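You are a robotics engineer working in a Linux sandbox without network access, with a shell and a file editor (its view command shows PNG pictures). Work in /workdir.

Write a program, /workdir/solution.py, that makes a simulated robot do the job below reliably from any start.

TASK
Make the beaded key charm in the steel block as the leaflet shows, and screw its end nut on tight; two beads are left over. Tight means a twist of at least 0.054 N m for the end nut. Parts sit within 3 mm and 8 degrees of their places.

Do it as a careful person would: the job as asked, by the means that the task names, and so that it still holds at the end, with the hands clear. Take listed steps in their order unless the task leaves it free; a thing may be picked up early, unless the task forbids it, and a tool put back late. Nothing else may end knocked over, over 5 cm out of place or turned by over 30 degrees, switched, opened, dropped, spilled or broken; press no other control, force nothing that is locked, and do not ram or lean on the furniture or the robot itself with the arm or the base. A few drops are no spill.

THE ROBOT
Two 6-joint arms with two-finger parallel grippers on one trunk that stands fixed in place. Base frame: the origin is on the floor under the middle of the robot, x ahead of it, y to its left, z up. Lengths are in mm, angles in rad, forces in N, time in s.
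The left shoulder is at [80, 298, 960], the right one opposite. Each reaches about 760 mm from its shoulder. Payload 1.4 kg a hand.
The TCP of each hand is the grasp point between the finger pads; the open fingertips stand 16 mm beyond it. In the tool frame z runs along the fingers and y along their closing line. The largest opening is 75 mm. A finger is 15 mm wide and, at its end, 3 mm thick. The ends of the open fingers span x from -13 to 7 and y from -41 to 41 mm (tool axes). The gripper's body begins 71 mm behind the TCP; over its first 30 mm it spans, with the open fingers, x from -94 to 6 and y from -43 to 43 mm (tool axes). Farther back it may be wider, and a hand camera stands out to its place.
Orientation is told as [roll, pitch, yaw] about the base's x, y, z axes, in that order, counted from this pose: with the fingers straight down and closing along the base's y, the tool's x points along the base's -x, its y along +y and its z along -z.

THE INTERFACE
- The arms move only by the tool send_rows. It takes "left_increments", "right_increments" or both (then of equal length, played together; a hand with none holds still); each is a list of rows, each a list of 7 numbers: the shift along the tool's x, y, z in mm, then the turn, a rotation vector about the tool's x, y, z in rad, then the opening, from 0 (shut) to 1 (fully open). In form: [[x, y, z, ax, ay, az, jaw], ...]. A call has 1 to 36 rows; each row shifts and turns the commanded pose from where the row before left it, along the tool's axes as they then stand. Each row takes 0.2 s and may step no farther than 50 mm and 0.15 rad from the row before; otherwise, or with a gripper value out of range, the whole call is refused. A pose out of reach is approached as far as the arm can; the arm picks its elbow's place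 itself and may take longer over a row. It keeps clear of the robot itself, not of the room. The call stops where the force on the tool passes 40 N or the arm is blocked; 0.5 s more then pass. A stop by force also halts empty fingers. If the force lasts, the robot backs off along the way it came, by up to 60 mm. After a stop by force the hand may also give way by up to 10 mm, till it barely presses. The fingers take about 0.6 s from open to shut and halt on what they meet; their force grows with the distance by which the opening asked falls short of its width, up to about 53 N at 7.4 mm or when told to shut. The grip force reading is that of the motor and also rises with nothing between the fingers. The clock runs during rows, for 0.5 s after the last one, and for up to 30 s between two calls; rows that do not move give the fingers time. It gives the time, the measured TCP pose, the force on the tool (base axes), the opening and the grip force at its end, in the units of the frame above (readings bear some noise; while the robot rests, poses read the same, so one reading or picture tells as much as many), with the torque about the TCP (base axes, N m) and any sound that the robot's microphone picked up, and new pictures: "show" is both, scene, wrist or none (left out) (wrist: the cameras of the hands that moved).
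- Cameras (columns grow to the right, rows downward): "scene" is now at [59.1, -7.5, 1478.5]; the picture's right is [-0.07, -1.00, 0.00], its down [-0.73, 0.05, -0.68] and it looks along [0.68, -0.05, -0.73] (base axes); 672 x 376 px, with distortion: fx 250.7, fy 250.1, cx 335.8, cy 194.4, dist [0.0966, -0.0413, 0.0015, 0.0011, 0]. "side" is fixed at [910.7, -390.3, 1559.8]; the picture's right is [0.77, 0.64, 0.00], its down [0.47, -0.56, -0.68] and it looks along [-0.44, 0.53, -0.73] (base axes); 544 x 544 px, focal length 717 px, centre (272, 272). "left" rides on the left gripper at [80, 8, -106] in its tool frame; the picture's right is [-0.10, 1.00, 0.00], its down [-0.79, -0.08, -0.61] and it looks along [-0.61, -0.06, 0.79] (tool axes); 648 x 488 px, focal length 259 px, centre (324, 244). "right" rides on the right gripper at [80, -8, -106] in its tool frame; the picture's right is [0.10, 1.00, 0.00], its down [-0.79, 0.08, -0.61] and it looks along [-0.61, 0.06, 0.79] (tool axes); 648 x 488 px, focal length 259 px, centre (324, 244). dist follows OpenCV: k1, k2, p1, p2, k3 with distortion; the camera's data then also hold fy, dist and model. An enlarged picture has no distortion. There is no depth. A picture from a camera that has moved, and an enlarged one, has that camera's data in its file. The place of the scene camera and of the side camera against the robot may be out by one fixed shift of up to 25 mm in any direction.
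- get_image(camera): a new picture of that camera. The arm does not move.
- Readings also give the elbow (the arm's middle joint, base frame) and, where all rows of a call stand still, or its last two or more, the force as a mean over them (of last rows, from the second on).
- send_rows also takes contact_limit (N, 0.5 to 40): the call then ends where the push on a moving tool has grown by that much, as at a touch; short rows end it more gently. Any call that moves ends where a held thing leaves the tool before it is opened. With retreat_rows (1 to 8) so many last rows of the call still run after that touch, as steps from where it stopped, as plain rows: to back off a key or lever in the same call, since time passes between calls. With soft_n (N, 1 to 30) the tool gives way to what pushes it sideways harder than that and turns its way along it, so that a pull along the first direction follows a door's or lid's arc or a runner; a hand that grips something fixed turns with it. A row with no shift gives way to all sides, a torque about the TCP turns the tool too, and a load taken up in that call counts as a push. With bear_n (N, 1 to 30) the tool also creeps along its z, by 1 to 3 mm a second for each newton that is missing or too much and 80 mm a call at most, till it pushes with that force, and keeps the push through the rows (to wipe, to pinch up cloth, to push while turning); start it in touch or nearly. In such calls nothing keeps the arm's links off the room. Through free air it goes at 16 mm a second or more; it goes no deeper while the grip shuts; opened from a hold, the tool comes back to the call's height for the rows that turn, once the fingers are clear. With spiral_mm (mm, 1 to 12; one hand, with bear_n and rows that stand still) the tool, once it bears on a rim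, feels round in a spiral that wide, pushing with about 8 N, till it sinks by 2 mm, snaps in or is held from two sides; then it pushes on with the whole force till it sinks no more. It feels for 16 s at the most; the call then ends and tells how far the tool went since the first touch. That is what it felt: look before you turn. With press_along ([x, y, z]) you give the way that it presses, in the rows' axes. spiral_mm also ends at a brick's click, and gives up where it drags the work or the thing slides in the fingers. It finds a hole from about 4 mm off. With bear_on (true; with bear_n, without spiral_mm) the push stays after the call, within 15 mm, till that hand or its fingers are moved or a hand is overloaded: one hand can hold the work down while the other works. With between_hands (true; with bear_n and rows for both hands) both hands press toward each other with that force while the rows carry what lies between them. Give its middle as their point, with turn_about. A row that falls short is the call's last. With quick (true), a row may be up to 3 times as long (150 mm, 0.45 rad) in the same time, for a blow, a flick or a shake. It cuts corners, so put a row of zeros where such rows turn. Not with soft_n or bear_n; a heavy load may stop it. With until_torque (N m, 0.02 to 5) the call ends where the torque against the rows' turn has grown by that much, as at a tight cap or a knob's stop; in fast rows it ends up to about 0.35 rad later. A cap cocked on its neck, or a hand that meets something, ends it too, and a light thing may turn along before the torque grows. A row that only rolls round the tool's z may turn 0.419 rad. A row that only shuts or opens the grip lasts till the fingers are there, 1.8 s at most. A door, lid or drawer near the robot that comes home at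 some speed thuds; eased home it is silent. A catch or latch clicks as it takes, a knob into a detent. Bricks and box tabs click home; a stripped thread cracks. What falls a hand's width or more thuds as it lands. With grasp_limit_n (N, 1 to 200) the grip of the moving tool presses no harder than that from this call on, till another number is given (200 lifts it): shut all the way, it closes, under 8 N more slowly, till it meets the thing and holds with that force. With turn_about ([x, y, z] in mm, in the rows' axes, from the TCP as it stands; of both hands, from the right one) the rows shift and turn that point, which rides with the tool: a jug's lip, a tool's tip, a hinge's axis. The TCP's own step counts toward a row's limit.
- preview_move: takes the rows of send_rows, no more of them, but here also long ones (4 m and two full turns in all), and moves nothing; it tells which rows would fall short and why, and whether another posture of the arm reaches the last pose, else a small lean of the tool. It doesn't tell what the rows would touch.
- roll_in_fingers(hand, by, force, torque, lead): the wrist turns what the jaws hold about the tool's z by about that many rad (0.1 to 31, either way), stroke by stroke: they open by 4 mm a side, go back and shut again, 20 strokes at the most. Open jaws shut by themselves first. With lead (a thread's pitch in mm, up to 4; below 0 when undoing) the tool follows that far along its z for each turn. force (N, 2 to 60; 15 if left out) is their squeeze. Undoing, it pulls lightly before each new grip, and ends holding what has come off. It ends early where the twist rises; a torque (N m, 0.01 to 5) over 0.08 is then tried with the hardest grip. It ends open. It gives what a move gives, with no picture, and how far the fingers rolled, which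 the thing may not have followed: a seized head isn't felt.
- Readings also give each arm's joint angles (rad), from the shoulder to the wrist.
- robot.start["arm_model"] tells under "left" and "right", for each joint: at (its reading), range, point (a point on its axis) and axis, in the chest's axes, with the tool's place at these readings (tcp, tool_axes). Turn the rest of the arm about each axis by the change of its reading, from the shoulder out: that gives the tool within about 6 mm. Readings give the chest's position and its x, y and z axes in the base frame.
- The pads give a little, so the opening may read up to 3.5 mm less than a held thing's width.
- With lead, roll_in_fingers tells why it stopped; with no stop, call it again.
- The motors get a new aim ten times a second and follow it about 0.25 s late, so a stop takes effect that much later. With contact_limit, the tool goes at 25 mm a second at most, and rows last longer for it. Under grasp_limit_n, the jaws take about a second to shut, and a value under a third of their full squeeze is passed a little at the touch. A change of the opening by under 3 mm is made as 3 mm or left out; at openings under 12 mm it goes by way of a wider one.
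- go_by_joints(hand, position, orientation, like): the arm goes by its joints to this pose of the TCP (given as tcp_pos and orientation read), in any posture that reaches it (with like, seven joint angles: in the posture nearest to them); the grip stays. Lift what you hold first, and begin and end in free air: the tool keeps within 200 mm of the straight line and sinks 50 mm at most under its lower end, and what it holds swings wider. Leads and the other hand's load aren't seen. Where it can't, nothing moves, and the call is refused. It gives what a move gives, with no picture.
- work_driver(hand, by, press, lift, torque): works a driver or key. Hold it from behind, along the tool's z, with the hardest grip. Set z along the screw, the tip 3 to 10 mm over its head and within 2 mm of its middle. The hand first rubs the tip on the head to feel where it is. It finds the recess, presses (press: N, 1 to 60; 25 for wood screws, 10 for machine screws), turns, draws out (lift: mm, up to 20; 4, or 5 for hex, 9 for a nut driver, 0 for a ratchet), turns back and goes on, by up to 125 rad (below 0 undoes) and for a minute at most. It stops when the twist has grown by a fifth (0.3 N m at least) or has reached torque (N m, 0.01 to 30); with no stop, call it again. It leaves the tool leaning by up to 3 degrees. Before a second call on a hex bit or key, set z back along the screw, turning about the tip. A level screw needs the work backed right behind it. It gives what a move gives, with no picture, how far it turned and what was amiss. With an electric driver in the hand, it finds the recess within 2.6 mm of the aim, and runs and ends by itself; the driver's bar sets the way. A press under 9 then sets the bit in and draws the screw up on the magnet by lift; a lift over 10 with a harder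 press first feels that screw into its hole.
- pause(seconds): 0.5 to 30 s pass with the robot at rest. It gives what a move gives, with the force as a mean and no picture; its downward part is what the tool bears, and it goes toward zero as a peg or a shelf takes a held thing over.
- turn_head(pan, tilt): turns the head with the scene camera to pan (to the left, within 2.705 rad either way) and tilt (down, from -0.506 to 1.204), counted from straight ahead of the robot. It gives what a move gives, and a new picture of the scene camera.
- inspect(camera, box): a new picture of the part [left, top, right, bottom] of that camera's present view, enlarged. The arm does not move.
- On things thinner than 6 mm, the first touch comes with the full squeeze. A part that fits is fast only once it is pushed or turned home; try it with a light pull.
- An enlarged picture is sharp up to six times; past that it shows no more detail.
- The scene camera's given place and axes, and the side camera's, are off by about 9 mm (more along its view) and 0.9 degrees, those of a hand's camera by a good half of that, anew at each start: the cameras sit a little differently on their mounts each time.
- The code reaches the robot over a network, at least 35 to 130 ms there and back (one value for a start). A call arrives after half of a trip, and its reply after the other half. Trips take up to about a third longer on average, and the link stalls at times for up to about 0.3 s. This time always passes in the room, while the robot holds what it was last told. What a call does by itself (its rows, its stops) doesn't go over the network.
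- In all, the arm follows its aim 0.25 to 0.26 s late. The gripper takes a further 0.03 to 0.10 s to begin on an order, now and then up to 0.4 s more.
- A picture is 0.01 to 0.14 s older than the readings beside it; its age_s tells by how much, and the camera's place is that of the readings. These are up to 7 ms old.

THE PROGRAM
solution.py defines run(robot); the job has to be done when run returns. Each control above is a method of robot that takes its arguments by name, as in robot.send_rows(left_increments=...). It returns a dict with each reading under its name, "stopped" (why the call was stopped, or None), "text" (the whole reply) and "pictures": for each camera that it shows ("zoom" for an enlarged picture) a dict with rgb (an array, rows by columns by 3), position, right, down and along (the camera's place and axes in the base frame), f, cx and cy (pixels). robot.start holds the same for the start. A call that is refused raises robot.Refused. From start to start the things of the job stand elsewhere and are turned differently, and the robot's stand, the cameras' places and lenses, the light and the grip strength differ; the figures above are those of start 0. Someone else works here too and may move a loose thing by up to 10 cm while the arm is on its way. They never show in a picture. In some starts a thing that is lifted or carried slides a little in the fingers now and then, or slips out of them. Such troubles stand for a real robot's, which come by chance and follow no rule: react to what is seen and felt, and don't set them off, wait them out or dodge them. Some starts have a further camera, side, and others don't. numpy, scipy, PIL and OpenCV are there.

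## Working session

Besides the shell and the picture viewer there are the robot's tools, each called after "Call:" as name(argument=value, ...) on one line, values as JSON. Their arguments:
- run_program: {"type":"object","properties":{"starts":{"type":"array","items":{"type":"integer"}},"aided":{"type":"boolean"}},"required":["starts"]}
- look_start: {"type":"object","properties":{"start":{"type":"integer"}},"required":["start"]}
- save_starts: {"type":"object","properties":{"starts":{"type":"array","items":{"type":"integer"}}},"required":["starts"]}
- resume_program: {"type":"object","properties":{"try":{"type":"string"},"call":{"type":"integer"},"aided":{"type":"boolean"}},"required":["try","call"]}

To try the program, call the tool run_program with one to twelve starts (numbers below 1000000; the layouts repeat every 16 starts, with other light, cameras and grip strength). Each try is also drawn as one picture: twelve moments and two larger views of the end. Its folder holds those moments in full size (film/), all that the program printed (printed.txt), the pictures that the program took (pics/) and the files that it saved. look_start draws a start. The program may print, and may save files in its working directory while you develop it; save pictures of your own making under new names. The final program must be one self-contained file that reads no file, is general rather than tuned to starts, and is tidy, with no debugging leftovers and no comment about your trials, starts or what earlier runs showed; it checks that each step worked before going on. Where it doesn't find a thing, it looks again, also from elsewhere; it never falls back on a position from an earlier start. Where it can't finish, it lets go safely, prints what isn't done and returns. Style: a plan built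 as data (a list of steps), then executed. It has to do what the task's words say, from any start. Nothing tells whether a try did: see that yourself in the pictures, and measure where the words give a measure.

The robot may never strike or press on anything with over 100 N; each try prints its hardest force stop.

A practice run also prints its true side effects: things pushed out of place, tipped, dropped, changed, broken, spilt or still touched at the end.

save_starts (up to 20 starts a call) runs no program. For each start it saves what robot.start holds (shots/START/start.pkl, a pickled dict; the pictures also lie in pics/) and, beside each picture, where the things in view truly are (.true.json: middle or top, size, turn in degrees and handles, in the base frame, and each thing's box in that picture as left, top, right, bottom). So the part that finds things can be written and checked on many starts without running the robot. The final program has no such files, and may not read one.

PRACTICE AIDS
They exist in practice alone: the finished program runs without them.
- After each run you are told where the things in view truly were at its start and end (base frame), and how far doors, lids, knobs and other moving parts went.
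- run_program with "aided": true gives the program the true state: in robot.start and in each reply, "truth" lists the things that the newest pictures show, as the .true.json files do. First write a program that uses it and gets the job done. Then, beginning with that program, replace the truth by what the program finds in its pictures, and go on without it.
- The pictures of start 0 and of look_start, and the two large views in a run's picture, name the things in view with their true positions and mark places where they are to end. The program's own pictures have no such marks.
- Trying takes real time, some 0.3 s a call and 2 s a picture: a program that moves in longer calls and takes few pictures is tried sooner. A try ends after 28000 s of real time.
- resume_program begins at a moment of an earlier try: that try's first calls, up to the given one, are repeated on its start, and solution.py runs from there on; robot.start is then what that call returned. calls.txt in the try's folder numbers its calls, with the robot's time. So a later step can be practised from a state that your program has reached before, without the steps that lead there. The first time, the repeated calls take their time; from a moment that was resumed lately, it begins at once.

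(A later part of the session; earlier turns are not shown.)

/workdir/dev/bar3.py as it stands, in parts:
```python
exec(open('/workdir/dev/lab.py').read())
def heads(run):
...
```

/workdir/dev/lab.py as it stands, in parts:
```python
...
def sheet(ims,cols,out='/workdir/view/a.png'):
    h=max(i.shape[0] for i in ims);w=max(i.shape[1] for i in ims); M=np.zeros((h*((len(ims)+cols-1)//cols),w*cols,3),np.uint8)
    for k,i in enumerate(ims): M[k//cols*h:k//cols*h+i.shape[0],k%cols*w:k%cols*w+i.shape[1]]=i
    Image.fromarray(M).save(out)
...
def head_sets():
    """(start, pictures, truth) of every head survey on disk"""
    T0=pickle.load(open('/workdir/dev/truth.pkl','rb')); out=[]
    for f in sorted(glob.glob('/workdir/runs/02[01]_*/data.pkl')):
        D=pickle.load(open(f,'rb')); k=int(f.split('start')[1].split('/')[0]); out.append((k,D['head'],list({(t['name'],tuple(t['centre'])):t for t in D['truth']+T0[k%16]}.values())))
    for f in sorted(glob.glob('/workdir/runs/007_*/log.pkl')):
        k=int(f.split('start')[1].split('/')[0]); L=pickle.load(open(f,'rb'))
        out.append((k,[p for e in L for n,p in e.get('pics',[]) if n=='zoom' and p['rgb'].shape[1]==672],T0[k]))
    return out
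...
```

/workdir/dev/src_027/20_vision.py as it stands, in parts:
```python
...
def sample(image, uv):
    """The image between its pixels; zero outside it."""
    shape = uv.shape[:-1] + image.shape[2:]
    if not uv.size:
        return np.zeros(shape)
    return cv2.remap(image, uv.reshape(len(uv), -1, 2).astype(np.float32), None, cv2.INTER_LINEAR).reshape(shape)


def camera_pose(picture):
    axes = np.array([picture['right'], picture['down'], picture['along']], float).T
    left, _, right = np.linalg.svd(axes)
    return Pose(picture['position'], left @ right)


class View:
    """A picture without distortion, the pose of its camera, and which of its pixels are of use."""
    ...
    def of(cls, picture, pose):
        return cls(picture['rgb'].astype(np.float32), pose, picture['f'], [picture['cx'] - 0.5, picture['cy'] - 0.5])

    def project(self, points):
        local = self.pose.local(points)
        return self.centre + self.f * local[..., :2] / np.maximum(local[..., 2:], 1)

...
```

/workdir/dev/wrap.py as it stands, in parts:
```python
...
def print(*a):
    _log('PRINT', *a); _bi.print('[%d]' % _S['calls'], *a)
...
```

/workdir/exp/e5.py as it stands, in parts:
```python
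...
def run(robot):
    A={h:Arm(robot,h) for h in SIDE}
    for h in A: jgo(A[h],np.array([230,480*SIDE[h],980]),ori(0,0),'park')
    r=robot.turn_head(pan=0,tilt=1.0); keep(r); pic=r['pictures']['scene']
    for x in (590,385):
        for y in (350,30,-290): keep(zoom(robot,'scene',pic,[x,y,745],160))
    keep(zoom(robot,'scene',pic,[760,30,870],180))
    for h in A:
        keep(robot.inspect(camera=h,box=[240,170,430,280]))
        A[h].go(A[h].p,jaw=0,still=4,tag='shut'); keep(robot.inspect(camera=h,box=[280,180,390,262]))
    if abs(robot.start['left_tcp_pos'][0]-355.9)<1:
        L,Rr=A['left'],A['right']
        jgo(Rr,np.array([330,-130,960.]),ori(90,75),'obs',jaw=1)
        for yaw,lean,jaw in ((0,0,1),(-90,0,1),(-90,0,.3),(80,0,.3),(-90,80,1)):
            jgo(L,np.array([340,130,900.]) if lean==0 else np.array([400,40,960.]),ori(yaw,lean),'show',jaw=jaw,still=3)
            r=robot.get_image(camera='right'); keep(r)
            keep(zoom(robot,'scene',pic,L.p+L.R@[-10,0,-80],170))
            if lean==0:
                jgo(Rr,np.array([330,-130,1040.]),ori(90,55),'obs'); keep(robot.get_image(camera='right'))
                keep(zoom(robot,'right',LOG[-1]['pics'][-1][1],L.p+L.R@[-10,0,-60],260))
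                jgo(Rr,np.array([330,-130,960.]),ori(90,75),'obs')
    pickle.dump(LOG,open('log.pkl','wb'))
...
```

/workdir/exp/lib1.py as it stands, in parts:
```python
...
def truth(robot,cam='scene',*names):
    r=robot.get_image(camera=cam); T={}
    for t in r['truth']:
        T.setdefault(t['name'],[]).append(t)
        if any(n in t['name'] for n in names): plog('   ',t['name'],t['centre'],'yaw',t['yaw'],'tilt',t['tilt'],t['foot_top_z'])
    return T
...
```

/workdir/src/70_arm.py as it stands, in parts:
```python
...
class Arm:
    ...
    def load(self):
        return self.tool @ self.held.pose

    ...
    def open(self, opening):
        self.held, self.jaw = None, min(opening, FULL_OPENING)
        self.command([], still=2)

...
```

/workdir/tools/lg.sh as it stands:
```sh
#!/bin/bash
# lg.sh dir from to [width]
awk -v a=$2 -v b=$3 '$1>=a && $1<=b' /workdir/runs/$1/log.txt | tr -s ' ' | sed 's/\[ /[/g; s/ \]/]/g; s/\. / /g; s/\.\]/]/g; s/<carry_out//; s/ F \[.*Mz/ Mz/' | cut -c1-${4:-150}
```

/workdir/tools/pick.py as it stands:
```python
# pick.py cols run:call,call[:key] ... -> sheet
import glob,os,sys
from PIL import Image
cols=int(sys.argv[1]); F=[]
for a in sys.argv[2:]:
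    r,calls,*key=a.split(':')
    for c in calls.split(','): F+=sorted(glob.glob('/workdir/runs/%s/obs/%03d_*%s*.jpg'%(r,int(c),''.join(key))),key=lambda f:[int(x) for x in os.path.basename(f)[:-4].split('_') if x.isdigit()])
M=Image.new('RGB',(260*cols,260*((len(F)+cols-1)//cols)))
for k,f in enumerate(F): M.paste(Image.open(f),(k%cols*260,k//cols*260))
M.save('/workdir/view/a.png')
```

Call:
run_program(starts=[49,52,55,58,59,61,62,56], aided=true)

```text
start 49: the program ran to its end; ended at 438 s after 231 calls; force stops 0; side effects: none; picture: runs/029_start49/film.png
truly, at the start (base frame, mm): charm bar middle [581.0, -176.0, 810.0], turned -95.0 degrees; brass spacer bead middle [605.0, 148.0, 751.0], turned -98.0 degrees; round birch bead middle [556.0, 187.0, 755.0], turned 19.0 degrees; teal faceted bead middle [517.0, -158.0, 754.0], turned -95.0 degrees; white disc bead middle [506.0, 135.0, 750.0], turned -143.0 degrees; round red bead middle [616.0, 203.0, 754.0], turned -13.0 degrees; walnut barrel bead middle [468.0, 233.0, 750.0], turned -50.0 degrees; brass spacer bead middle [508.0, -262.0, 751.0], turned -95.0 degrees; end nut middle [552.0, -281.0, 753.0], turned 150.0 degrees; yellow faceted bead middle [512.0, -212.0, 753.0], turned -95.0 degrees; slotted steel block middle [562.0, -32.0, 754.0], turned -90.0 degrees; bar board middle [542.0, -213.0, 748.0], turned -95.0 degrees; round blue bead middle [607.0, 96.0, 754.0], turned -97.0 degrees; bead board middle [579.0, 152.0, 743.0], turned -97.0 degrees
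truly, at the end (base frame, mm): charm bar middle [410.0, -265.0, 745.0], turned -162.0 degrees; brass spacer bead middle [605.0, 148.0, 751.0], turned -98.0 degrees; round birch bead middle [556.0, 187.0, 755.0], turned 19.0 degrees; teal faceted bead middle [416.0, -416.0, 754.0], turned 12.0 degrees; white disc bead middle [506.0, 135.0, 750.0], turned -143.0 degrees; round red bead middle [616.0, 203.0, 754.0], turned -13.0 degrees; walnut barrel bead middle [468.0, 233.0, 750.0], turned -50.0 degrees; brass spacer bead middle [448.0, -495.0, 751.0], turned -82.0 degrees; end nut middle [498.0, -502.0, 753.0], turned 165.0 degrees; yellow faceted bead middle [443.0, -445.0, 753.0], turned -82.0 degrees; bar board middle [471.0, -444.0, 748.0], turned -80.0 degrees
[48] stand the bar in the block: the hands do not agree on the place for the charm bar
[61] stand the bar in the block: the hands do not agree on the place for the charm bar
[95] stand the bar in the block: the slot is not made out from both hands
[118] stand the bar in the block: no hand can get hold of the charm bar
[132] stand the bar in the block: no hand can get hold of the charm bar
[146] stand the bar in the block: no hand can get hold of the charm bar
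[160] stand the bar in the block: no hand can get hold of the charm bar
[174] stand the bar in the block: no hand can get hold of the charm bar
[188] stand the bar in the block: no hand can get hold of the charm bar
[202] stand the bar in the block: no hand can get hold of the charm bar
[216] stand the bar in the block: no hand can get hold of the charm bar
[230] stand the bar in the block: no hand can get hold of the charm bar
[231] Not done: stand the bar in the block; thread the brass spacer bead; thread the round birch bead; thread the teal faceted bead; thread the white disc bead; thread the round red bead; thread the walnut barrel bead; thread the brass spacer bead; start the end nut; screw the end nut tight; take the hands away

start 52: the program ran to its end; ended at 599 s after 387 calls; force stops 0; side effects: none; picture: runs/029_start52/film.png
truly, at the start (base frame, mm): charm bar middle [477.0, -122.0, 810.0], turned -90.0 degrees; brass spacer bead middle [516.0, 182.0, 745.0], turned 172.0 degrees; round birch bead middle [423.0, 179.0, 755.0], turned -106.0 degrees; teal faceted bead middle [398.0, -120.0, 754.0], turned 43.0 degrees; white disc bead middle [419.0, 111.0, 745.0], turned 126.0 degrees; round red bead middle [560.0, 282.0, 748.0], turned 59.0 degrees; walnut barrel bead middle [414.0, 241.0, 756.0], turned 95.0 degrees; brass spacer bead middle [368.0, -246.0, 745.0], turned 5.0 degrees; end nut middle [522.0, -168.0, 747.0], turned -87.0 degrees; yellow faceted bead middle [412.0, -164.0, 753.0], turned -90.0 degrees; bar board middle [442.0, -162.0, 748.0], turned -90.0 degrees; slotted steel block middle [462.0, 18.0, 754.0], turned -90.0 degrees; bead board middle [429.0, 207.0, 743.0], turned -87.0 degrees;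 round blue bead middle [467.0, 157.0, 754.0], turned -87.0 degrees; leaflet middle [720.0, 15.0, 873.0], turned -81.0 degrees
truly, at the end (base frame, mm): charm bar middle [462.0, 18.0, 817.0], turned -90.0 degrees; brass spacer bead middle [462.0, 18.0, 776.0], turned 61.0 degrees; round birch bead middle [462.0, 19.0, 790.0], turned -74.0 degrees; teal faceted bead middle [462.0, 17.0, 807.0], turned -3.0 degrees; white disc bead middle [458.0, 52.0, 773.0], turned 153.0 degrees; round red bead middle [560.0, 282.0, 748.0], turned 59.0 degrees; walnut barrel bead middle [414.0, 241.0, 756.0], turned 95.0 degrees; brass spacer bead middle [454.0, -116.0, 751.0], turned 7.0 degrees; end nut middle [522.0, -168.0, 747.0], turned -87.0 degrees; bead board middle [429.0, 207.0, 743.0], turned -87.0 degrees; yellow faceted bead middle [412.0, -164.0, 753.0], turned -90.0 degrees; bar board middle [442.0, -162.0, 748.0], turned -90.0 degrees; round blue bead middle [467.0, 157.0, 754.0], turned -87.0 degrees
[51] stand the bar in the block: the hands do not agree on the place for the charm bar
[64] stand the bar in the block: the hands do not agree on the place for the charm bar
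[107] thread the brass spacer bead: the brass spacer bead has slipped from the fingers
[243] thread the white disc bead: the white disc bead has slipped from the fingers
[256] thread the white disc bead: no hand can get hold of the white disc bead
[269] thread the white disc bead: no hand can get hold of the white disc bead
[282] thread the white disc bead: no hand can get hold of the white disc bead
[295] thread the white disc bead: no hand can get hold of the white disc bead
[308] thread the white disc bead: no hand can get hold of the white disc bead
[321] thread the white disc bead: no hand can get hold of the white disc bead
[334] thread the white disc bead: no hand can get hold of the white disc bead
[347] thread the white disc bead: no hand can get hold of the white disc bead
[360] thread the white disc bead: no hand can get hold of the white disc bead
[373] thread the white disc bead: no hand can get hold of the white disc bead
[386] thread the white disc bead: no hand can get hold of the white disc bead
[387] Not done: thread the white disc bead; thread the round red bead; thread the walnut barrel bead; thread the brass spacer bead; start the end nut; screw the end nut tight; take the hands away

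start 55: the program ran to its end; ended at 933 s after 580 calls; force stops 0; side effects: none; picture: runs/029_start55/film.png
truly, at the start (base frame, mm): charm bar middle [527.0, -172.0, 810.0], turned -90.0 degrees; brass spacer bead middle [551.0, 156.0, 751.0], turned 48.0 degrees; round birch bead middle [490.0, 116.0, 755.0], turned -60.0 degrees; teal faceted bead middle [437.0, -124.0, 748.0], turned 52.0 degrees; white disc bead middle [472.0, 68.0, 750.0], turned 101.0 degrees; round red bead middle [575.0, 262.0, 748.0], turned 96.0 degrees; walnut barrel bead middle [485.0, 196.0, 756.0], turned 77.0 degrees; brass spacer bead middle [447.0, -296.0, 745.0], turned 19.0 degrees; end nut middle [496.0, -268.0, 753.0], turned -118.0 degrees; yellow faceted bead middle [462.0, -214.0, 753.0], turned -90.0 degrees; bar board middle [492.0, -212.0, 748.0], turned -90.0 degrees; slotted steel block middle [512.0, -32.0, 754.0], turned -90.0 degrees; round blue bead middle [528.0, 96.0, 754.0], turned -90.0 degrees; bead board middle [492.0, 148.0, 743.0], turned -90.0 degrees
truly, at the end (base frame, mm): charm bar middle [512.0, -32.0, 817.0], turned -92.0 degrees; brass spacer bead middle [512.0, -32.0, 867.0], turned 80.0 degrees; round birch bead middle [512.0, -31.0, 790.0], turned -21.0 degrees; teal faceted bead middle [512.0, -32.0, 807.0], turned 30.0 degrees; white disc bead middle [512.0, -32.0, 821.0], turned 78.0 degrees; round red bead middle [512.0, -32.0, 835.0], turned 36.0 degrees; walnut barrel bead middle [512.0, -32.0, 852.0], turned 25.0 degrees; brass spacer bead middle [512.0, -32.0, 776.0], turned 3.0 degrees; end nut middle [512.0, -32.0, 881.0], turned -89.0 degrees; yellow faceted bead middle [461.0, -214.0, 753.0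], turned -90.0 degrees; bar board middle [491.0, -212.0, 748.0], turned -90.0 degrees
[49] stand the bar in the block: the slot is not made out from both hands
[94] thread the brass spacer bead: the brass spacer bead has slipped from the fingers
[193] thread the white disc bead: the white disc bead has slipped from the fingers
[261] thread the round red bead: the round red bead has slipped from the fingers
[411] start the end nut: the end nut has slipped from the fingers
[580] The charm is made and its nut is tight.

start 58: the program ran to its end; ended at 438 s after 276 calls; force stops 0; side effects: none; picture: runs/029_start58/film.png
truly, at the start (base frame, mm): charm bar middle [477.0, -122.0, 810.0], turned -90.0 degrees; brass spacer bead middle [465.0, 222.0, 751.0], turned 165.0 degrees; round birch bead middle [327.0, 177.0, 749.0], turned -29.0 degrees; teal faceted bead middle [406.0, -65.0, 750.0], turned -179.0 degrees; white disc bead middle [399.0, 139.0, 751.0], turned 177.0 degrees; round red bead middle [526.0, 315.0, 748.0], turned -20.0 degrees; walnut barrel bead middle [424.0, 236.0, 756.0], turned 87.0 degrees; brass spacer bead middle [395.0, -248.0, 745.0], turned 149.0 degrees; end nut middle [504.0, -77.0, 747.0], turned -87.0 degrees; yellow faceted bead middle [412.0, -164.0, 753.0], turned -90.0 degrees; bead board middle [452.0, 207.0, 743.0], turned -87.0 degrees; bar board middle [442.0, -162.0, 748.0], turned -90.0 degrees; round blue bead middle [491.0, 157.0, 754.0], turned -87.0 degrees; slotted steel block middle [462.0, 18.0, 754.0], turned -90.0 degrees
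truly, at the end (base frame, mm): charm bar middle [462.0, 19.0, 817.0], turned -90.0 degrees; brass spacer bead middle [465.0, 222.0, 751.0], turned 165.0 degrees; round birch bead middle [327.0, 177.0, 749.0], turned -29.0 degrees; teal faceted bead middle [381.0, -18.0, 750.0], turned -115.0 degrees; white disc bead middle [399.0, 139.0, 751.0], turned 177.0 degrees; round red bead middle [526.0, 315.0, 748.0], turned -20.0 degrees; walnut barrel bead middle [424.0, 236.0, 756.0], turned 87.0 degrees; brass spacer bead middle [270.0, -398.0, 745.0], turned -162.0 degrees; end nut middle [513.0, -48.0, 747.0], turned -162.0 degrees; bar board middle [337.0, -207.0, 748.0], turned -167.0 degrees; yellow faceted bead middle [337.0, -176.0, 753.0], turned -166.0 degrees; bead board middle [452.0, 207.0, 743.0], turned -87.0 degrees; round blue bead middle [491.0, 157.0, 754.0], turned -87.0 degrees
[48] stand the bar in the block: the charm bar is not made out from both hands
[61] stand the bar in the block: the hands do not agree on the place for the charm bar
[75] stand the bar in the block: the hands do not agree on the place for the charm bar
[88] stand the bar in the block: the hands do not agree on the place for the charm bar
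[101] stand the bar in the block: the hands do not agree on the place for the charm bar
[114] stand the bar in the block: the charm bar is not made out from both hands
[127] stand the bar in the block: the hands do not agree on the place for the charm bar
[141] stand the bar in the block: the hands do not agree on the place for the charm bar
[155] stand the bar in the block: the slot is not made out from both hands
[197] thread the brass spacer bead: the fingers missed the brass spacer bead
[206] thread the brass spacer bead: no hand can get hold of the brass spacer bead
[213] thread the brass spacer bead: no hand can get hold of the brass spacer bead
[220] thread the brass spacer bead: no hand can get hold of the brass spacer bead
[227] thread the brass spacer bead: no hand can get hold of the brass spacer bead
[234] thread the brass spacer bead: no hand can get hold of the brass spacer bead
[241] thread the brass spacer bead: no hand can get hold of the brass spacer bead
[248] thread the brass spacer bead: no hand can get hold of the brass spacer bead
[255] thread the brass spacer bead: no hand can get hold of the brass spacer bead
[262] thread the brass spacer bead: no hand can get hold of the brass spacer bead
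[269] thread the brass spacer bead: no hand can get hold of the brass spacer bead
[276] thread the brass spacer bead: no hand can get hold of the brass spacer bead
[276] Not done: thread the brass spacer bead; thread the round birch bead; thread the teal faceted bead; thread the white disc bead; thread the round red bead; thread the walnut barrel bead; thread the brass spacer bead; start the end nut; screw the end nut tight; take the hands away

start 59: the program ran to its end; ended at 1286 s after 790 calls; force stops 0; side effects: none; picture: runs/029_start59/film.png
truly, at the start (base frame, mm): charm bar middle [577.0, -22.0, 810.0], turned -90.0 degrees; brass spacer bead middle [531.0, 315.0, 751.0], turned 45.0 degrees; round birch bead middle [463.0, 341.0, 755.0], turned -171.0 degrees; teal faceted bead middle [505.0, 24.0, 750.0], turned -150.0 degrees; white disc bead middle [506.0, 221.0, 750.0], turned 136.0 degrees; round red bead middle [549.0, 408.0, 748.0], turned -2.0 degrees; walnut barrel bead middle [464.0, 385.0, 750.0], turned -43.0 degrees; brass spacer bead middle [491.0, -100.0, 751.0], turned -64.0 degrees; end nut middle [527.0, -110.0, 753.0], turned 161.0 degrees; yellow faceted bead middle [512.0, -64.0, 753.0], turned -90.0 degrees
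truly, at the end (base frame, mm): charm bar middle [562.0, 118.0, 817.0], turned 88.0 degrees; brass spacer bead middle [562.0, 117.0, 867.0], turned -116.0 degrees; round birch bead middle [562.0, 117.0, 790.0], turned 32.0 degrees; teal faceted bead middle [561.0, 118.0, 807.0], turned 177.0 degrees; white disc bead middle [561.0, 118.0, 821.0], turned 171.0 degrees; round red bead middle [562.0, 118.0, 835.0], turned 8.0 degrees; walnut barrel bead middle [562.0, 118.0, 852.0], turned 152.0 degrees; brass spacer bead middle [562.0, 118.0, 776.0], turned -7.0 degrees; end nut middle [562.0, 118.0, 881.0], turned 79.0 degrees; bead board middle [525.0, 302.0, 743.0], turned -87.0 degrees
[2] measure the robot against the block and the boards: the right arm was stopped: stopped in row 4 (right hand): the arm was blocked; the commanded pose is now the measured one
[46] stand the bar in the block: the charm bar has slipped from the fingers
[47] stand the bar in the block: the right arm was stopped: stopped in row 29 (right hand): the arm was blocked; the commanded pose is now the measured one
[132] thread the brass spacer bead: the brass spacer bead has slipped from the fingers
[134] thread the brass spacer bead: the right arm was stopped: stopped in row 21 (right hand): the arm was blocked; the commanded pose is now the measured one
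[229] thread the teal faceted bead: the right arm was stopped: stopped in row 21 (right hand): the arm was blocked; the commanded pose is now the measured one
[293] thread the white disc bead: the right arm was stopped: stopped in row 22 (right hand): the arm was blocked; the commanded pose is now the measured one
[307] thread the white disc bead: the white disc bead has slipped from the fingers
[374] thread the round red bead: the round red bead has slipped from the fingers
[393] thread the round red bead: the right arm was stopped: stopped in row 30 (right hand): the arm was blocked; the commanded pose is now the measured one
[421] thread the round red bead: the right arm was stopped: stopped in row 30 (right hand): the arm was blocked; the commanded pose is now the measured one
[489] thread the brass spacer bead: no hand can get hold of the brass spacer bead
[500] thread the brass spacer bead: no hand can get hold of the brass spacer bead
[522] thread the brass spacer bead: the right arm was stopped: stopped in row 3 (right hand): the arm was blocked; the commanded pose is now the measured one
[561] start the end nut: the right arm was stopped: stopped in row 21 (right hand): the arm was blocked (forearm on something outside); the commanded pose is now the measured one
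[591] start the end nut: the end nut has slipped from the fingers
[668] screw the end nut tight: the right arm was stopped: stopped in row 33 (right hand): the arm was blocked; the commanded pose is now the measured one
[790] The charm is made and its nut is tight.

start 61: the program ran to its end; ended at 382 s after 208 calls; force stops 0; side effects: none; picture: runs/029_start61/film.png
truly, at the start (base frame, mm): charm bar middle [477.0, -22.0, 810.0], turned -90.0 degrees; brass spacer bead middle [520.0, 330.0, 751.0], turned -72.0 degrees; round birch bead middle [459.0, 312.0, 755.0], turned -112.0 degrees; teal faceted bead middle [387.0, 9.0, 754.0], turned -91.0 degrees; white disc bead middle [440.0, 221.0, 750.0], turned -152.0 degrees; round red bead middle [534.0, 416.0, 748.0], turned 45.0 degrees; walnut barrel bead middle [405.0, 396.0, 748.0], turned 174.0 degrees; brass spacer bead middle [396.0, -151.0, 745.0], turned 172.0 degrees; end nut middle [514.0, -142.0, 747.0], turned 154.0 degrees; yellow faceted bead middle [412.0, -64.0, 753.0], turned -90.0 degrees; bar board middle [442.0, -62.0, 748.0], turned -90.0 degrees; bead board middle [457.0, 301.0, 743.0], turned -92.0 degrees
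truly, at the end (base frame, mm): charm bar middle [442.0, -33.0, 745.0], turned 18.0 degrees; brass spacer bead middle [520.0, 330.0, 751.0], turned -72.0 degrees; round birch bead middle [459.0, 312.0, 755.0], turned -112.0 degrees; teal faceted bead middle [360.0, -63.0, 754.0], turned -120.0 degrees; white disc bead middle [440.0, 221.0, 750.0], turned -152.0 degrees; round red bead middle [534.0, 416.0, 748.0], turned 45.0 degrees; walnut barrel bead middle [405.0, 396.0, 748.0], turned 174.0 degrees; brass spacer bead middle [341.0, -238.0, 745.0], turned 34.0 degrees; end nut middle [518.0, -147.0, 747.0], turned -177.0 degrees; bead board middle [457.0, 301.0, 743.0], turned -92.0 degrees; yellow faceted bead middle [349.0, -139.0, 753.0], turned -120.0 degrees; bar board middle [373.0, -155.0, 748.0], turned -120.0 degrees; round blue bead middle [492.0, 248.0, 754.0], turned -92.0 degrees
[2] measure the robot against the block and the boards: the right arm was stopped: stopped in row 4 (right hand): the arm was blocked; the commanded pose is now the measured one
[48] stand the bar in the block: the charm bar is not made out from both hands
[61] stand the bar in the block: the charm bar is not made out from both hands
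[74] stand the bar in the block: the charm bar is not made out from both hands
[87] stand the bar in the block: the charm bar is not made out from both hands
[100] stand the bar in the block: the charm bar is not made out from both hands
[113] stand the bar in the block: the charm bar is not made out from both hands
[126] stand the bar in the block: the charm bar is not made out from both hands
[139] stand the bar in the block: the charm bar is not made out from both hands
[152] stand the bar in the block: the charm bar is not made out from both hands
[165] stand the bar in the block: the hands do not agree on the place for the charm bar
[193] stand the bar in the block: the charm bar has slipped from the fingers
[207] stand the bar in the block: no hand can get hold of the charm bar
[208] Not done: stand the bar in the block; thread the brass spacer bead; thread the round birch bead; thread the teal faceted bead; thread the white disc bead; thread the round red bead; thread the walnut barrel bead; thread the brass spacer bead; start the end nut; screw the end nut tight; take the hands away

start 62: the program ran to its end; ended at 1131 s after 803 calls; force stops 1, the hardest at 40 N; side effects: none; picture: runs/029_start62/film.png
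truly, at the start (base frame, mm): charm bar middle [593.0, -121.0, 810.0], turned -95.0 degrees; brass spacer bead middle [559.0, 206.0, 751.0], turned -89.0 degrees; round birch bead middle [469.0, 183.0, 755.0], turned 18.0 degrees; teal faceted bead middle [505.0, -60.0, 750.0], turned 162.0 degrees; white disc bead middle [515.0, 155.0, 751.0], turned 68.0 degrees; round red bead middle [569.0, 313.0, 748.0], turned -110.0 degrees; walnut barrel bead middle [492.0, 257.0, 756.0], turned -89.0 degrees; brass spacer bead middle [521.0, -207.0, 751.0], turned -95.0 degrees; end nut middle [559.0, -233.0, 753.0], turned 160.0 degrees; bead board middle [523.0, 205.0, 743.0], turned -89.0 degrees; yellow faceted bead middle [525.0, -158.0, 753.0], turned -95.0 degrees
truly, at the end (base frame, mm): charm bar middle [562.0, 18.0, 817.0], turned -90.0 degrees; brass spacer bead middle [562.0, 18.0, 776.0], turned 29.0 degrees; round birch bead middle [562.0, 18.0, 790.0], turned 39.0 degrees; teal faceted bead middle [562.0, 18.0, 807.0], turned -91.0 degrees; white disc bead middle [562.0, 19.0, 821.0], turned 103.0 degrees; round red bead middle [563.0, 18.0, 835.0], turned -111.0 degrees; walnut barrel bead middle [562.0, 18.0, 852.0], turned -104.0 degrees; brass spacer bead middle [562.0, 18.0, 867.0], turned 77.0 degrees; end nut middle [564.0, -408.0, 753.0], turned -179.0 degrees; yellow faceted bead middle [504.0, -350.0, 753.0], turned -74.0 degrees; bar board middle [534.0, -344.0, 748.0], turned -74.0 degrees; bead board middle [523.0, 205.0, 743.0], turned -89.0 degrees
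[50] stand the bar in the block: the hands do not agree on the place for the charm bar
[64] stand the bar in the block: the slot is not made out from both hands
[103] stand the bar in the block: the charm bar lies wrongly in the fingers
[149] thread the brass spacer bead: the brass spacer bead has slipped from the fingers
[343] thread the white disc bead: the white disc bead has slipped from the fingers
[370] thread the round red bead: the round red bead has slipped from the fingers
[470] thread the walnut barrel bead: the rod is not made out from both hands
[471] thread the walnut barrel bead: the left arm was stopped: stopped in row 3 (left hand): the force on the tool passed its limit at 40 N (the readings are from after the stop); the commanded pose is now the measured one
[508] thread the walnut barrel bead: the rod is not made out from both hands
[578] start the end nut: the end nut is not where it was seen
[588] start the end nut: the end nut is not where it was seen
[617] start the end nut: the end nut is not where it was seen
[648] start the end nut: the end nut is not where it was seen
[675] start the end nut: the end nut is not to be found
[684] start the end nut: the end nut is not where it was seen
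[694] start the end nut: the end nut is not where it was seen
[723] start the end nut: the end nut is not where it was seen
[750] start the end nut: the end nut is not to be found
[761] start the end nut: the end nut is not where it was seen
[773] start the end nut: the end nut is not where it was seen
[802] start the end nut: the end nut is not where it was seen
[803] Not done: start the end nut; screw the end nut tight; take the hands away

start 56: the program ran to its end; ended at 890 s after 532 calls; force stops 0; side effects: none; picture: runs/029_start56/film.png
truly, at the start (base frame, mm): charm bar middle [477.0, -72.0, 810.0], turned -90.0 degrees; brass spacer bead middle [488.0, 254.0, 751.0], turned 49.0 degrees; round birch bead middle [366.0, 232.0, 755.0], turned 92.0 degrees; teal faceted bead middle [385.0, -22.0, 748.0], turned -149.0 degrees; white disc bead middle [421.0, 209.0, 751.0], turned 111.0 degrees; round red bead middle [538.0, 294.0, 748.0], turned -39.0 degrees; walnut barrel bead middle [371.0, 316.0, 756.0], turned -16.0 degrees; brass spacer bead middle [434.0, -202.0, 745.0], turned 103.0 degrees; end nut middle [368.0, -112.0, 747.0], turned 45.0 degrees; yellow faceted bead middle [412.0, -114.0, 753.0], turned -90.0 degrees; bead board middle [429.0, 261.0, 743.0], turned -87.0 degrees; bar board middle [442.0, -112.0, 748.0], turned -90.0 degrees; round blue bead middle [467.0, 211.0, 754.0], turned -87.0 degrees; slotted steel block middle [462.0, 68.0, 754.0], turned -90.0 degrees
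truly, at the end (base frame, mm): charm bar middle [462.0, 68.0, 817.0], turned -92.0 degrees; brass spacer bead middle [462.0, 67.0, 776.0], turned -67.0 degrees; round birch bead middle [463.0, 67.0, 790.0], turned 113.0 degrees; teal faceted bead middle [462.0, 68.0, 807.0], turned 158.0 degrees; white disc bead middle [462.0, 67.0, 821.0], turned 157.0 degrees; round red bead middle [463.0, 67.0, 835.0], turned -124.0 degrees; walnut barrel bead middle [462.0, 67.0, 852.0], turned -35.0 degrees; brass spacer bead middle [462.0, 67.0, 867.0], turned 94.0 degrees; end nut middle [462.0, 68.0, 881.0], turned 5.0 degrees; bead board middle [429.0, 261.0, 743.0], turned -87.0 degrees; round blue bead middle [467.0, 211.0, 754.0], turned -87.0 degrees; yellow faceted bead middle [412.0, -114.0, 753.0], turned -90.0 degrees
[48] stand the bar in the block: the hands do not agree on the place for the charm bar
[61] stand the bar in the block: the hands do not agree on the place for the charm bar
[104] thread the brass spacer bead: the brass spacer bead has slipped from the fingers
[251] thread the white disc bead: the white disc bead has slipped from the fingers
[279] thread the round red bead: the round red bead has slipped from the fingers
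[373] start the end nut: the end nut has slipped from the fingers
[532] The charm is made and its nut is tight.
```

```bash
cd /workdir
tools/lg.sh 029_start59 0 6 220; tools/lg.sh 029_start61 0 4 220; grep -h STOPPED -A1 runs/029_start59/log.txt | tr -s ' '| cut -c1-190 | grep -v "^--" | grep -v STOPPED; ls runs/029_start59/film shots | head -40
```

```text
 0 0 STEP measure the robot against the block and the boards cpu 0
 0 0 CHECKPOINT measure the robot against the block and the boards
 1 1 l park<park<calibrate 3 at [235.6 442.3 1000.8] yl -0 0 lag [-0.6 -2.3 -0.8] [0 0.2 0] o 75.1 0 Mz -0.03
 2 3 STOPPED stopped in row 4 (right hand): the arm was blocked; the commanded pose is now the measured one
 2 3 r park<park<calibrate 3 at [250.8 -431.2 993.8] yl -0 -0 lag [0 0 0] [0 0 0] o 75.1 0
 2 3 PRINT measure the robot against the block and the boards: the right arm was stopped: stopped in row 4 (right hand): the arm was blocked; the commanded pose is now the measured one
 2 3 STEP measure the robot against the block and the boards cpu 0
 2 3 CHECKPOINT measure the robot against the block and the boards
 0 0 STEP measure the robot against the block and the boards cpu 0
 0 0 CHECKPOINT measure the robot against the block and the boards
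 1 2 l park<park<calibrate 4 at [231.7 439.3 1000.7] yl -0 0 lag [3.3 0.7 -0.7] [-0.1 0 0.1] o 74.9 0 Mz -0.01
 2 3 STOPPED stopped in row 4 (right hand): the arm was blocked; the commanded pose is now the measured one
 2 3 r park<park<calibrate 3 at [244.1 -432.3 996.4] yl 1 -1 lag [0 0 0] [0 0 0] o 74.9 0
 2 3 PRINT measure the robot against the block and the boards: the right arm was stopped: stopped in row 4 (right hand): the arm was blocked; the commanded pose is now the measured one
 2 3 STEP measure the robot against the block and the boards cpu 0
 2 3 CHECKPOINT measure the robot against the block and the boards
 2 3 r park<park<calibrate 3 at [ 250.8 -431.2 993.8] yl -0 -0 lag [0. 0. 0.] [0. 0. 0.] o 75.1 0
 47 98 r park<park<survey 23 at [ 252.8 -434. 998.2] yl 3 1 lag [0. 0. 0.] [0. 0. 0.] o 0.0 42
 134 240 r park<park<survey 19 at [ 258.8 -431.4 997.6] yl 6 1 lag [0. 0. 0.] [0. 0. 0.] o 0.0 41
 229 362 r park<travel<pick_up 19 at [ 254.2 -432.4 999.1] yl 4 2 lag [0. 0. 0.] [0. 0. 0.] o 30.9 0
 293 437 r park<travel<bring 21 at [ 277.4 -431.3 1000. ] yl 7 4 lag [0. 0. 0.] [0. 0. 0.] o 30.9 0
 393 590 r park<travel<pick_up 22 at [ 260. -438. 1001.3] yl -1 1 lag [0. 0. 0.] [0. 0. 0.] o 30.9 0
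 421 638 r park<travel<bring 22 at [ 249.7 -434. 1000.4] yl 1 1 lag [0. 0. 0.] [0. 0. 0.] o 30.9 0
 522 755 r travel<bring<insert 19 at [ 246.7 -429.5 999. ] yl 3 1 lag [0. 0. 0.] [0. 0. 0.] o 30.9 0
 561 804 r park<travel<pick_up 19 at [ 251.8 -433.3 1000.4] yl -1 -1 lag [0. 0. 0.] [0. 0. 0.] o 30.9 0
 668 986 r park<tighten<carry_out 22 at [ 261.5 -441.9 996.8] yl -2 1 lag [0. 0. 0.] [0. 0. 0.] o 30.6 0
 778 1268 l turn_nut<tighten 18 at [557.3 113.1 892.8] yl 9 42 lag [0. 0. 0.] [0. 0. 0.] o 14.3 20 F [ 3.4 -1.3 -1. ] Mz -0.06
 785 1277 l turn_nut<tighten 18 at [559.9 115.9 894.2] yl 8 42 lag [0. 0. 0.] [0. 0. 0.] o 14.3 20 F [ 5.6 -1.7 0.2] Mz -0.04
runs/029_start59/film:
00_0s.png
01_36s.png
02_83s.png
03_147s.png
04_217s.png
05_300s.png
06_419s.png
07_583s.png
08_759s.png
09_946s.png
10_1112s.png
11_1286s.png

shots:
0
1
10
11
12
13
14
15
2
3
4
5
6
7
8
9
```

View /workdir/runs/029_start59/film.png

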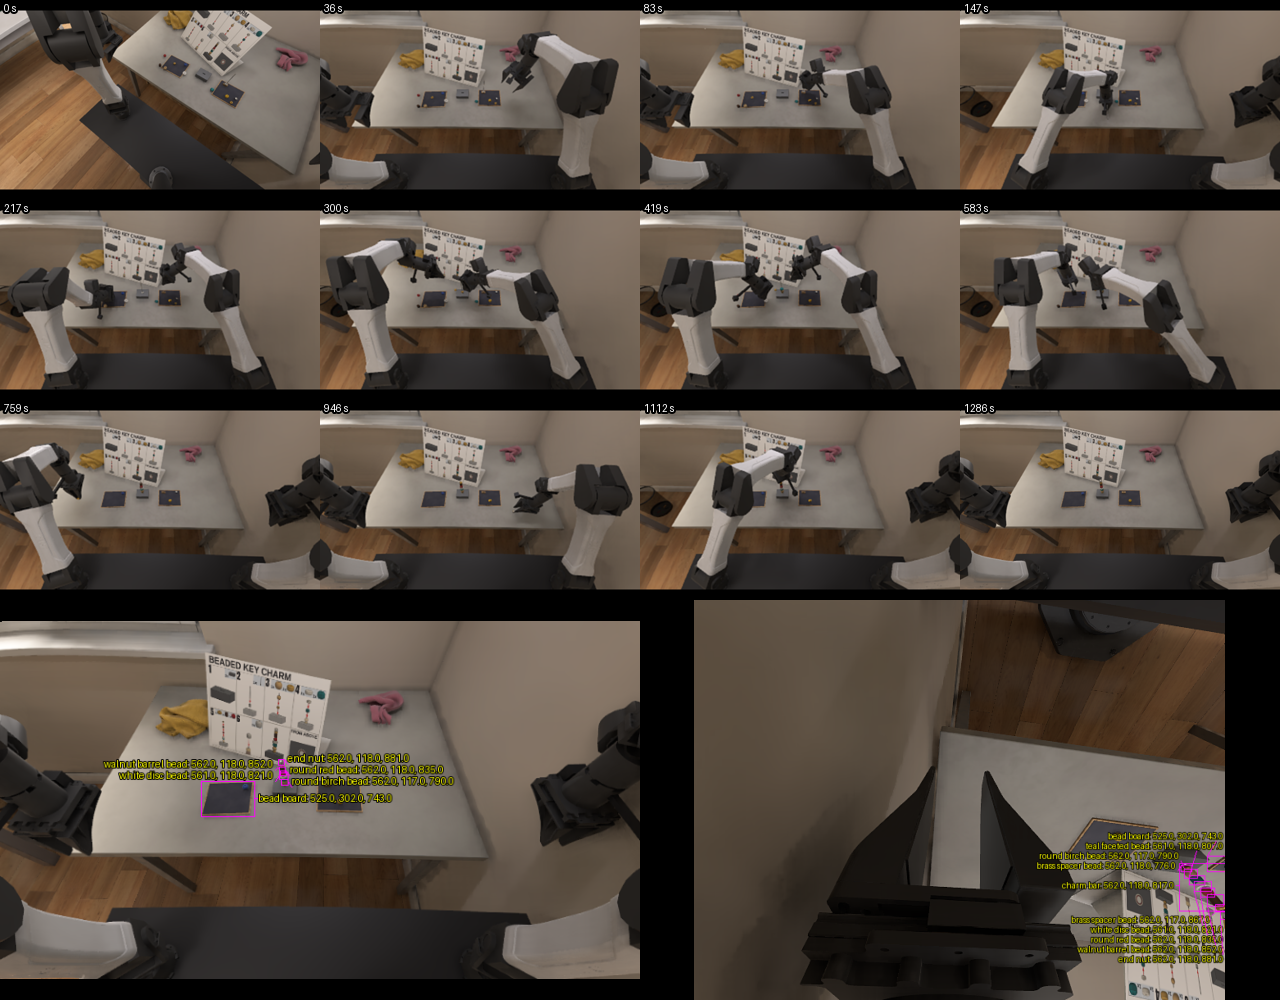

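```bash
cd /workdir && cat > dev/wall.py <<'E'
exec(open('/workdir/dev/lab.py').read())
T0=pickle.load(open('/workdir/dev/truth.pkl','rb')); ims=[]
for k in range(16):
    S=pickle.load(open('shots/%d/start.pkl'%k,'rb')); p=S['pictures']['scene']
    K=np.array([[p['f'],0,p['cx']],[0,p['fy'],p['cy']],[0,0,1]]); rgb=cv2.undistort(p['rgb'],K,np.array(p['dist']))
    v=View.of({**p,'rgb':rgb},camera_pose(p)); b=[t['centre'] for t in T0[k] if 'block' in t['name']]
    print(k,b,np.round(S['right_tcp_pos']),np.round(S['right_elbow']),np.round(S['left_tcp_pos']),np.round(S['left_elbow']))
    if not b: continue
    b=np.array(b[0]); 
    y,x=np.meshgrid(np.arange(800,-800,-4),np.arange(700,-350,-4)); P=np.stack([x+b[0],y+b[1],0*x+740.],-1)
    im=sample(v.rgb,v.project(P)).astype(np.uint8).copy()
    for yy in range(-700,701,100): cv2.line(im,((800-yy)//4,0),((800-yy)//4,6 if yy else 14),(255,255,0),1)
    cv2.line(im,((800+600)//4,0),((800+600)//4,260),(255,0,0),1);cv2.line(im,((800-600)//4,0),((800-600)//4,260),(255,0,0),1)
    cv2.putText(im,'%d y%d'%(k,b[1]),(2,25),0,.5,(0,255,255),1); ims.append(im)
sheet(ims[:15],3)
E
python dev/wall.py
```

```text
0 [[512.0, 68.0, 754.0]] [ 291. -414. 1001.] [ 104. -318. 1223.] [356. 262. 964.] [ 144.  290. 1216.]
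1 [] [ 267. -460. 1015.] [  99. -325. 1223.] [259. 468. 964.] [  95.  324. 1223.]
2 [[562.0, 18.0, 754.0]] [ 275. -442.  963.] [  98. -320. 1223.] [345. 192. 965.] [ 149.  271. 1214.]
3 [[462.0, -32.0, 754.0]] [ 304. -130.  965.] [ 135. -256. 1215.] [ 263.  460. 1003.] [  94.  322. 1223.]
4 [] [ 275. -443.  964.] [  98. -320. 1223.] [246. 483. 995.] [  91.  324. 1223.]
5 [] [ 296. -412. 1000.] [ 105. -318. 1222.] [218. 508. 964.] [  86.  326. 1223.]
6 [[512.0, 18.0, 754.0]] [ 282. -436.  996.] [ 100. -320. 1223.] [322. 225. 965.] [ 126.  283. 1220.]
7 [[512.0, -32.0, 754.0]] [ 298. -150.  965.] [ 120. -269. 1220.] [267. 460. 962.] [  98.  324. 1223.]
8 [[462.0, 68.0, 754.0]] [272. -18. 965.] [ 146. -206. 1201.] [316. 236. 965.] [ 114.  289. 1222.]
9 [[512.0, 18.0, 754.0]] [ 284. -429.  962.] [ 101. -319. 1223.] [ 282.  179. 1030.] [  99.  282. 1223.]
10 [[462.0, 18.0, 754.0]] [ 282. -431.  963.] [ 100. -319. 1223.] [326. 222. 989.] [ 126.  284. 1220.]
11 [[562.0, 118.0, 754.0]] [ 299. -398.  962.] [ 107. -316. 1222.] [ 285.  270. 1028.] [  85.  297. 1224.]
12 [] [ 287. -425.  964.] [ 102. -319. 1223.] [ 232.  499. 1021.] [  89.  326. 1223.]
13 [[462.0, 118.0, 754.0]] [ 300. -396.  962.] [ 107. -315. 1222.] [350. 291. 964.] [ 142.  298. 1217.]
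14 [] [ 275. -448.  966.] [  99. -322. 1223.] [247. 478. 998.] [  92.  324. 1223.]
15 [[462.0, -32.0, 754.0]] [ 297. -152. 1030.] [ 121. -268. 1219.] [319.  96. 965.] [ 154.  237. 1207.]
```

View /workdir/view/a.png

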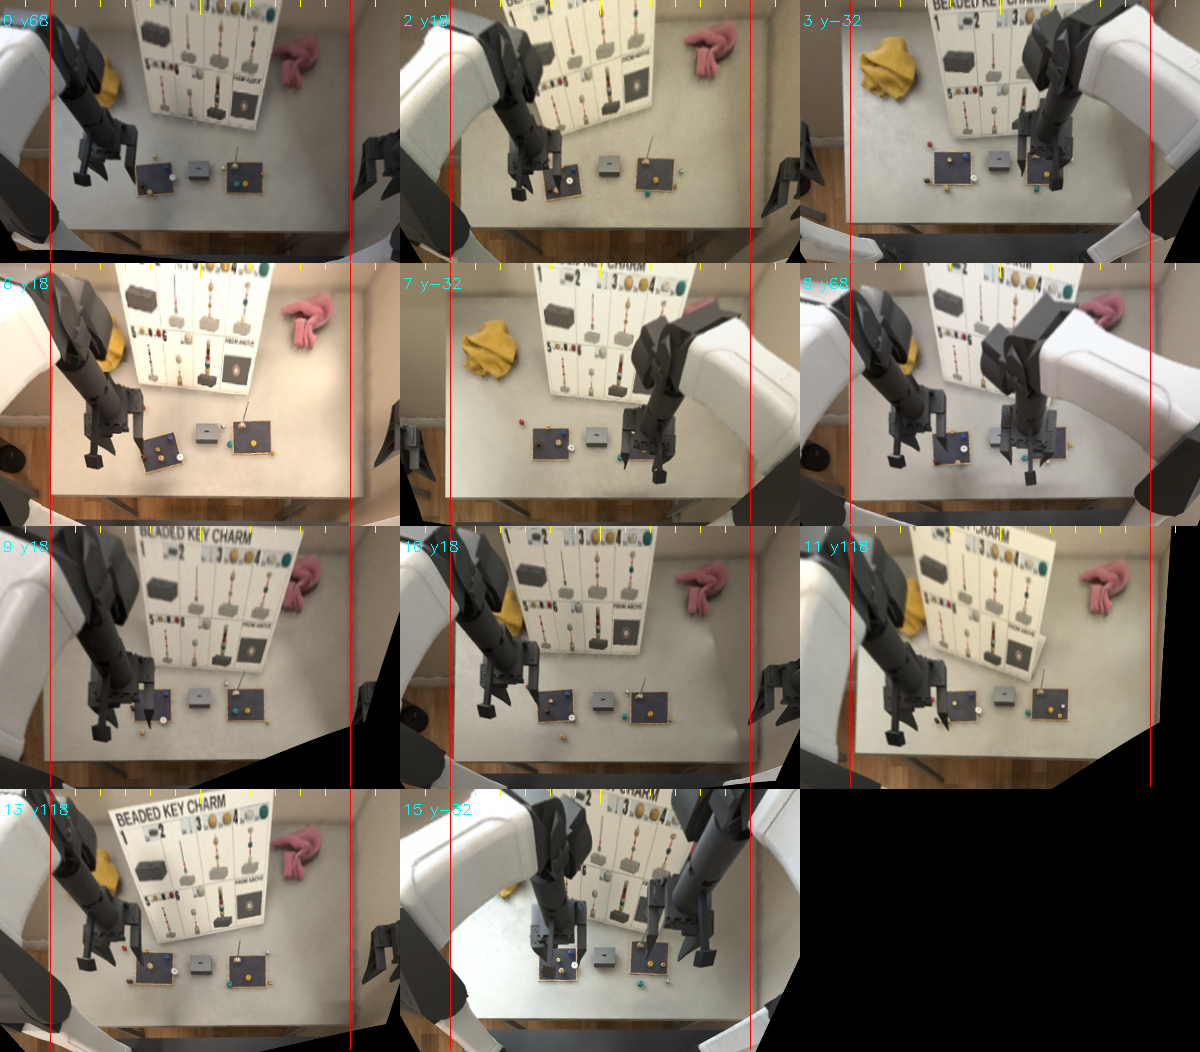

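```bash
cd /workdir && tools/lg.sh 029_start62 452 473 200; echo; tools/lg.sh 029_start62 500 510 200; python tools/pick.py 6 029_start62:464,470,508,578,588,617
```

```text
 452 666 obs in_place q [52] shift [6.8 -0.6 1.5] z [0.7 0.4 100]
 452 666 colour round red bead [108.2 7.7 -81.3] misfit 0.7
 452 666 STEP thread the walnut barrel bead cpu 85
 452 666 CHECKPOINT thread the walnut barrel bead
 452 666 grip left walnut barrel bead cost 1.6 yl 33 30 hold [0 0 10] [-70.7 0 -70.7] open 29 cpu 0.1
 453 672 l travel<pick_up<take 26 at [494.3 247.3 831.1] yl 70 15 lag [0.6 0.5 1.7] [0.1 0.1 0] o 28.0 0 Mz -0.06
 454 672 obs examine q [72] shift [2.5 1.6 -0.1] z [0.8 -0.5 100]
 454 672 colour walnut barrel bead [27.5 -20.9 -148.8] misfit 1.5
 454 672 part walnut barrel bead [486.1 261.9 756.2] tilt 0 TRUE [5.9 -4.9 -0.2] tilt 0 yaw -89.0
 454 672 grip left walnut barrel bead cost 1.9 yl 28 30 hold [0.7 -0 11.3] [-50 0 -86.6] open 29 cpu 0.2
 455 675 l travel<pick_up<take 7 at [481.1 260.5 831.1] yl 28 30 lag [0.6 -0.9 0.2] [-0.2 0.3 -0] o 28.0 0 Mz -0.06
 456 675 obs examine q [71 74] shift [-0.2 -0.5 0.7] [0.2 -1.6 0.8] z [0.4 -0.6 100]
 456 675 colour walnut barrel bead [30.1 -19 -159.2] misfit 1.8
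 456 675 part walnut barrel bead [486.3 260.3 756.9] tilt 0 TRUE [5.7 -3.3 -0.9] tilt 0 yaw -89.0
 456 675 grip left walnut barrel bead cost 1.6 yl 27 30 hold [0 0 10] [-50 0 -86.6] open 29 cpu 0.1
 457 677 l travel<pick_up<take 2 at [483.5 257.9 792.5] yl 27 30 lag [-1.7 0.2 -0.9] [-0 0.3 -0.2] o 28.0 0 Mz -0.01
 458 678 l settle<pick_up 1 at [481.5 258.2 781.2] yl 27 30 lag [0.3 -0.1 0.4] [-0.1 0.1 -0.1] o 28.0 0 Mz 0.02
 459 678 l creep<pick_up 1 at [481.9 258.7 775.6] yl 27 30 lag [-0 -0.6 0] [-0.1 0.2 -0.2] o 28.0 0 Mz 0.04
 460 679 l creep<pick_up 1 at [481.5 258.4 768.9] yl 27 30 lag [0.3 -0.4 0.7] [-0.2 -0.1 -0.1] o 28.0 0 Mz 0.04
 461 680 l creep<pick_up 1 at [482.4 257.4 766.2] yl 26 30 lag [-0.6 0.6 0.1] [0.3 0.2 0.1] o 28.0 0 Mz 0.09
 462 682 l close<pick_up<take 0 at [481.9 257.1 764.8] yl 26 30 lag [-0.1 0.9 1.5] [0.2 -0 0.3] o 15.0 11 Mz 0.01
 463 683 l pick_up<take 2 at [481.5 258.2 812.1] yl 27 30 lag [0.3 -0.2 -1.5] [0.2 -0.1 0.2] o 15.0 10 Mz 0.04
 463 683 CHECKPOINT holding
 464 687 l travel<bring<insert 14 at [555.4 27.7 914.4] yl -58 30 lag [1.1 -1 1.5] [-0 -0.2 -0.1] o 15.0 10 Mz 0.09
 465 691 r travel<bring<insert 14 at [551.6 -83.8 936.7] yl 90 60 lag [1.3 -0.1 -3] [-0.2 0.2 0] o 38.5 0 Mz -0.02
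 467 691 obs find_held q [61 48] shift [0.1 0.1 -2.2] [2.9 -1.2 -3.3] z [2.1 0.7 100]
 467 691 obs find_target q [62] shift [0 0.2 -0.3] z [-0.6 1.3 100]
 467 691 obs find_target q [75] shift [-0.1 -1.1 0.6] z [-0.1 0.5 100]
 467 691 heights [883.1 882.8]
 467 691 hold [-0.7 -0 13] [-50.1 1.7 -86.5] target [3.4 -1.8 115] load [-3.6 1.3 20.5] yaw -168.1 apart 131
 468 692 l settle<line_up 1 at [560.6 25.9 912.6] yl -58 29 lag [-0.9 -0 -0.6] [0.4 0.5 0] o 15.0 10 Mz -0.03
 470 692 obs find_held q [60 40] shift [-0.8 1.5 0.8] [-1 0.8 -3.2] z [2.2 -1.2 100]
 470 692 NO THREAD
 470 692 PRINT thread the walnut barrel bead: the rod is not made out from both hands
 471 694 STOPPED stopped in row 3 (left hand): the force on the tool passed its limit at 40 N (the readings are from after the stop); the commanded pose is now the measured one
 471 694 l shift<back_off 1 at [551.3 30.7 916.1] yl -59 26 lag [0 0 0] [0 0 0] o 15.0 10
 471 694 PRINT thread the walnut barrel bead: the left arm was stopped: stopped in row 3 (left hand): the force on the tool passed its limit at 40 N (the readings are from after the stop); the command
 472 698 r park<park<survey 17 at [233.3 -437.5 1003.1] yl -0 0 lag [1.7 -2.5 -3.1] [0.3 0.4 0.1] o 38.5 0 Mz 0.03
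 473 702 l park<park<survey 15 at [449.9 445.7 885.6] yl 1 -0 lag [-0.7 -5.7 -5.6] [-1.5 -0.4 0.2] o 15.0 10 Mz 0.00

 500 742 r travel<bring<insert 16 at [488.5 -48.4 950.8] yl 50 53 lag [2.7 -0.5 -3.7] [-0.1 0 0.1] o 38.5 0 Mz 0.02
 502 742 obs find_held q [77 42] shift [0.2 3.1 -1.8] [-4.1 2.3 -3.1] z [-0.4 -0.9 100]
 502 742 obs find_target q [48] shift [0.4 0.9 -0.2] z [-0.1 -1.1 100]
 502 742 obs find_target q [48] shift [0.7 0.7 0.1] z [-1.9 -2.4 100]
 502 742 heights [883.5 883.5]
 502 742 hold [6.2 0.3 9.4] [-79.4 -0 -60.7] target [5.2 0.8 115.5] load [-2.4 4.5 21.8] yaw 130.0 apart 133
 503 744 l settle<line_up 1 at [568 24.8 916.7] yl -90 53 lag [-2.4 2.1 -4.6] [0.4 1.3 0.1] o 15.0 9 Mz -0.05
 504 744 l settle<line_up 1 at [564.8 27.5 909.4] yl -90 53 lag [0.8 -0.7 2.7] [-0 -0.2 0] o 15.0 9 Mz 0.01
 505 745 l settle<line_up 1 at [564.8 27 909.5] yl -90 53 lag [0.7 -0.2 2.6] [-0 -0.2 0] o 15.0 9 Mz 0.00
 506 746 l settle<line_up 1 at [566.6 26.4 915] yl -90 53 lag [-1 0.4 -2.9] [0.1 0.4 0.1] o 15.0 9 Mz 0.02
 508 746 obs find_held q [76 40] shift [0.2 -0.7 0.1] [-7.2 -1.2 -1.7] z [3.9 0.8 99.9]
 508 746 obs find_target q [17] shift [-1 0.5 0.7] z [7.9 -1.7 99.7]
 508 746 PRINT thread the walnut barrel bead: the rod is not made out from both hands
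 509 751 r park<park<survey 18 at [235.5 -440.4 1001.3] yl 0 0 lag [-0.5 0.4 -1.3] [0.2 0.4 -0.3] o 38.5 0 Mz 0.10
 510 755 l park<park<survey 17 at [447.8 439.4 880.4] yl -0 -1 lag [1.5 0.6 -0.4] [0.3 -0.6 0.2] o 15.0 9 Mz -0.01
```

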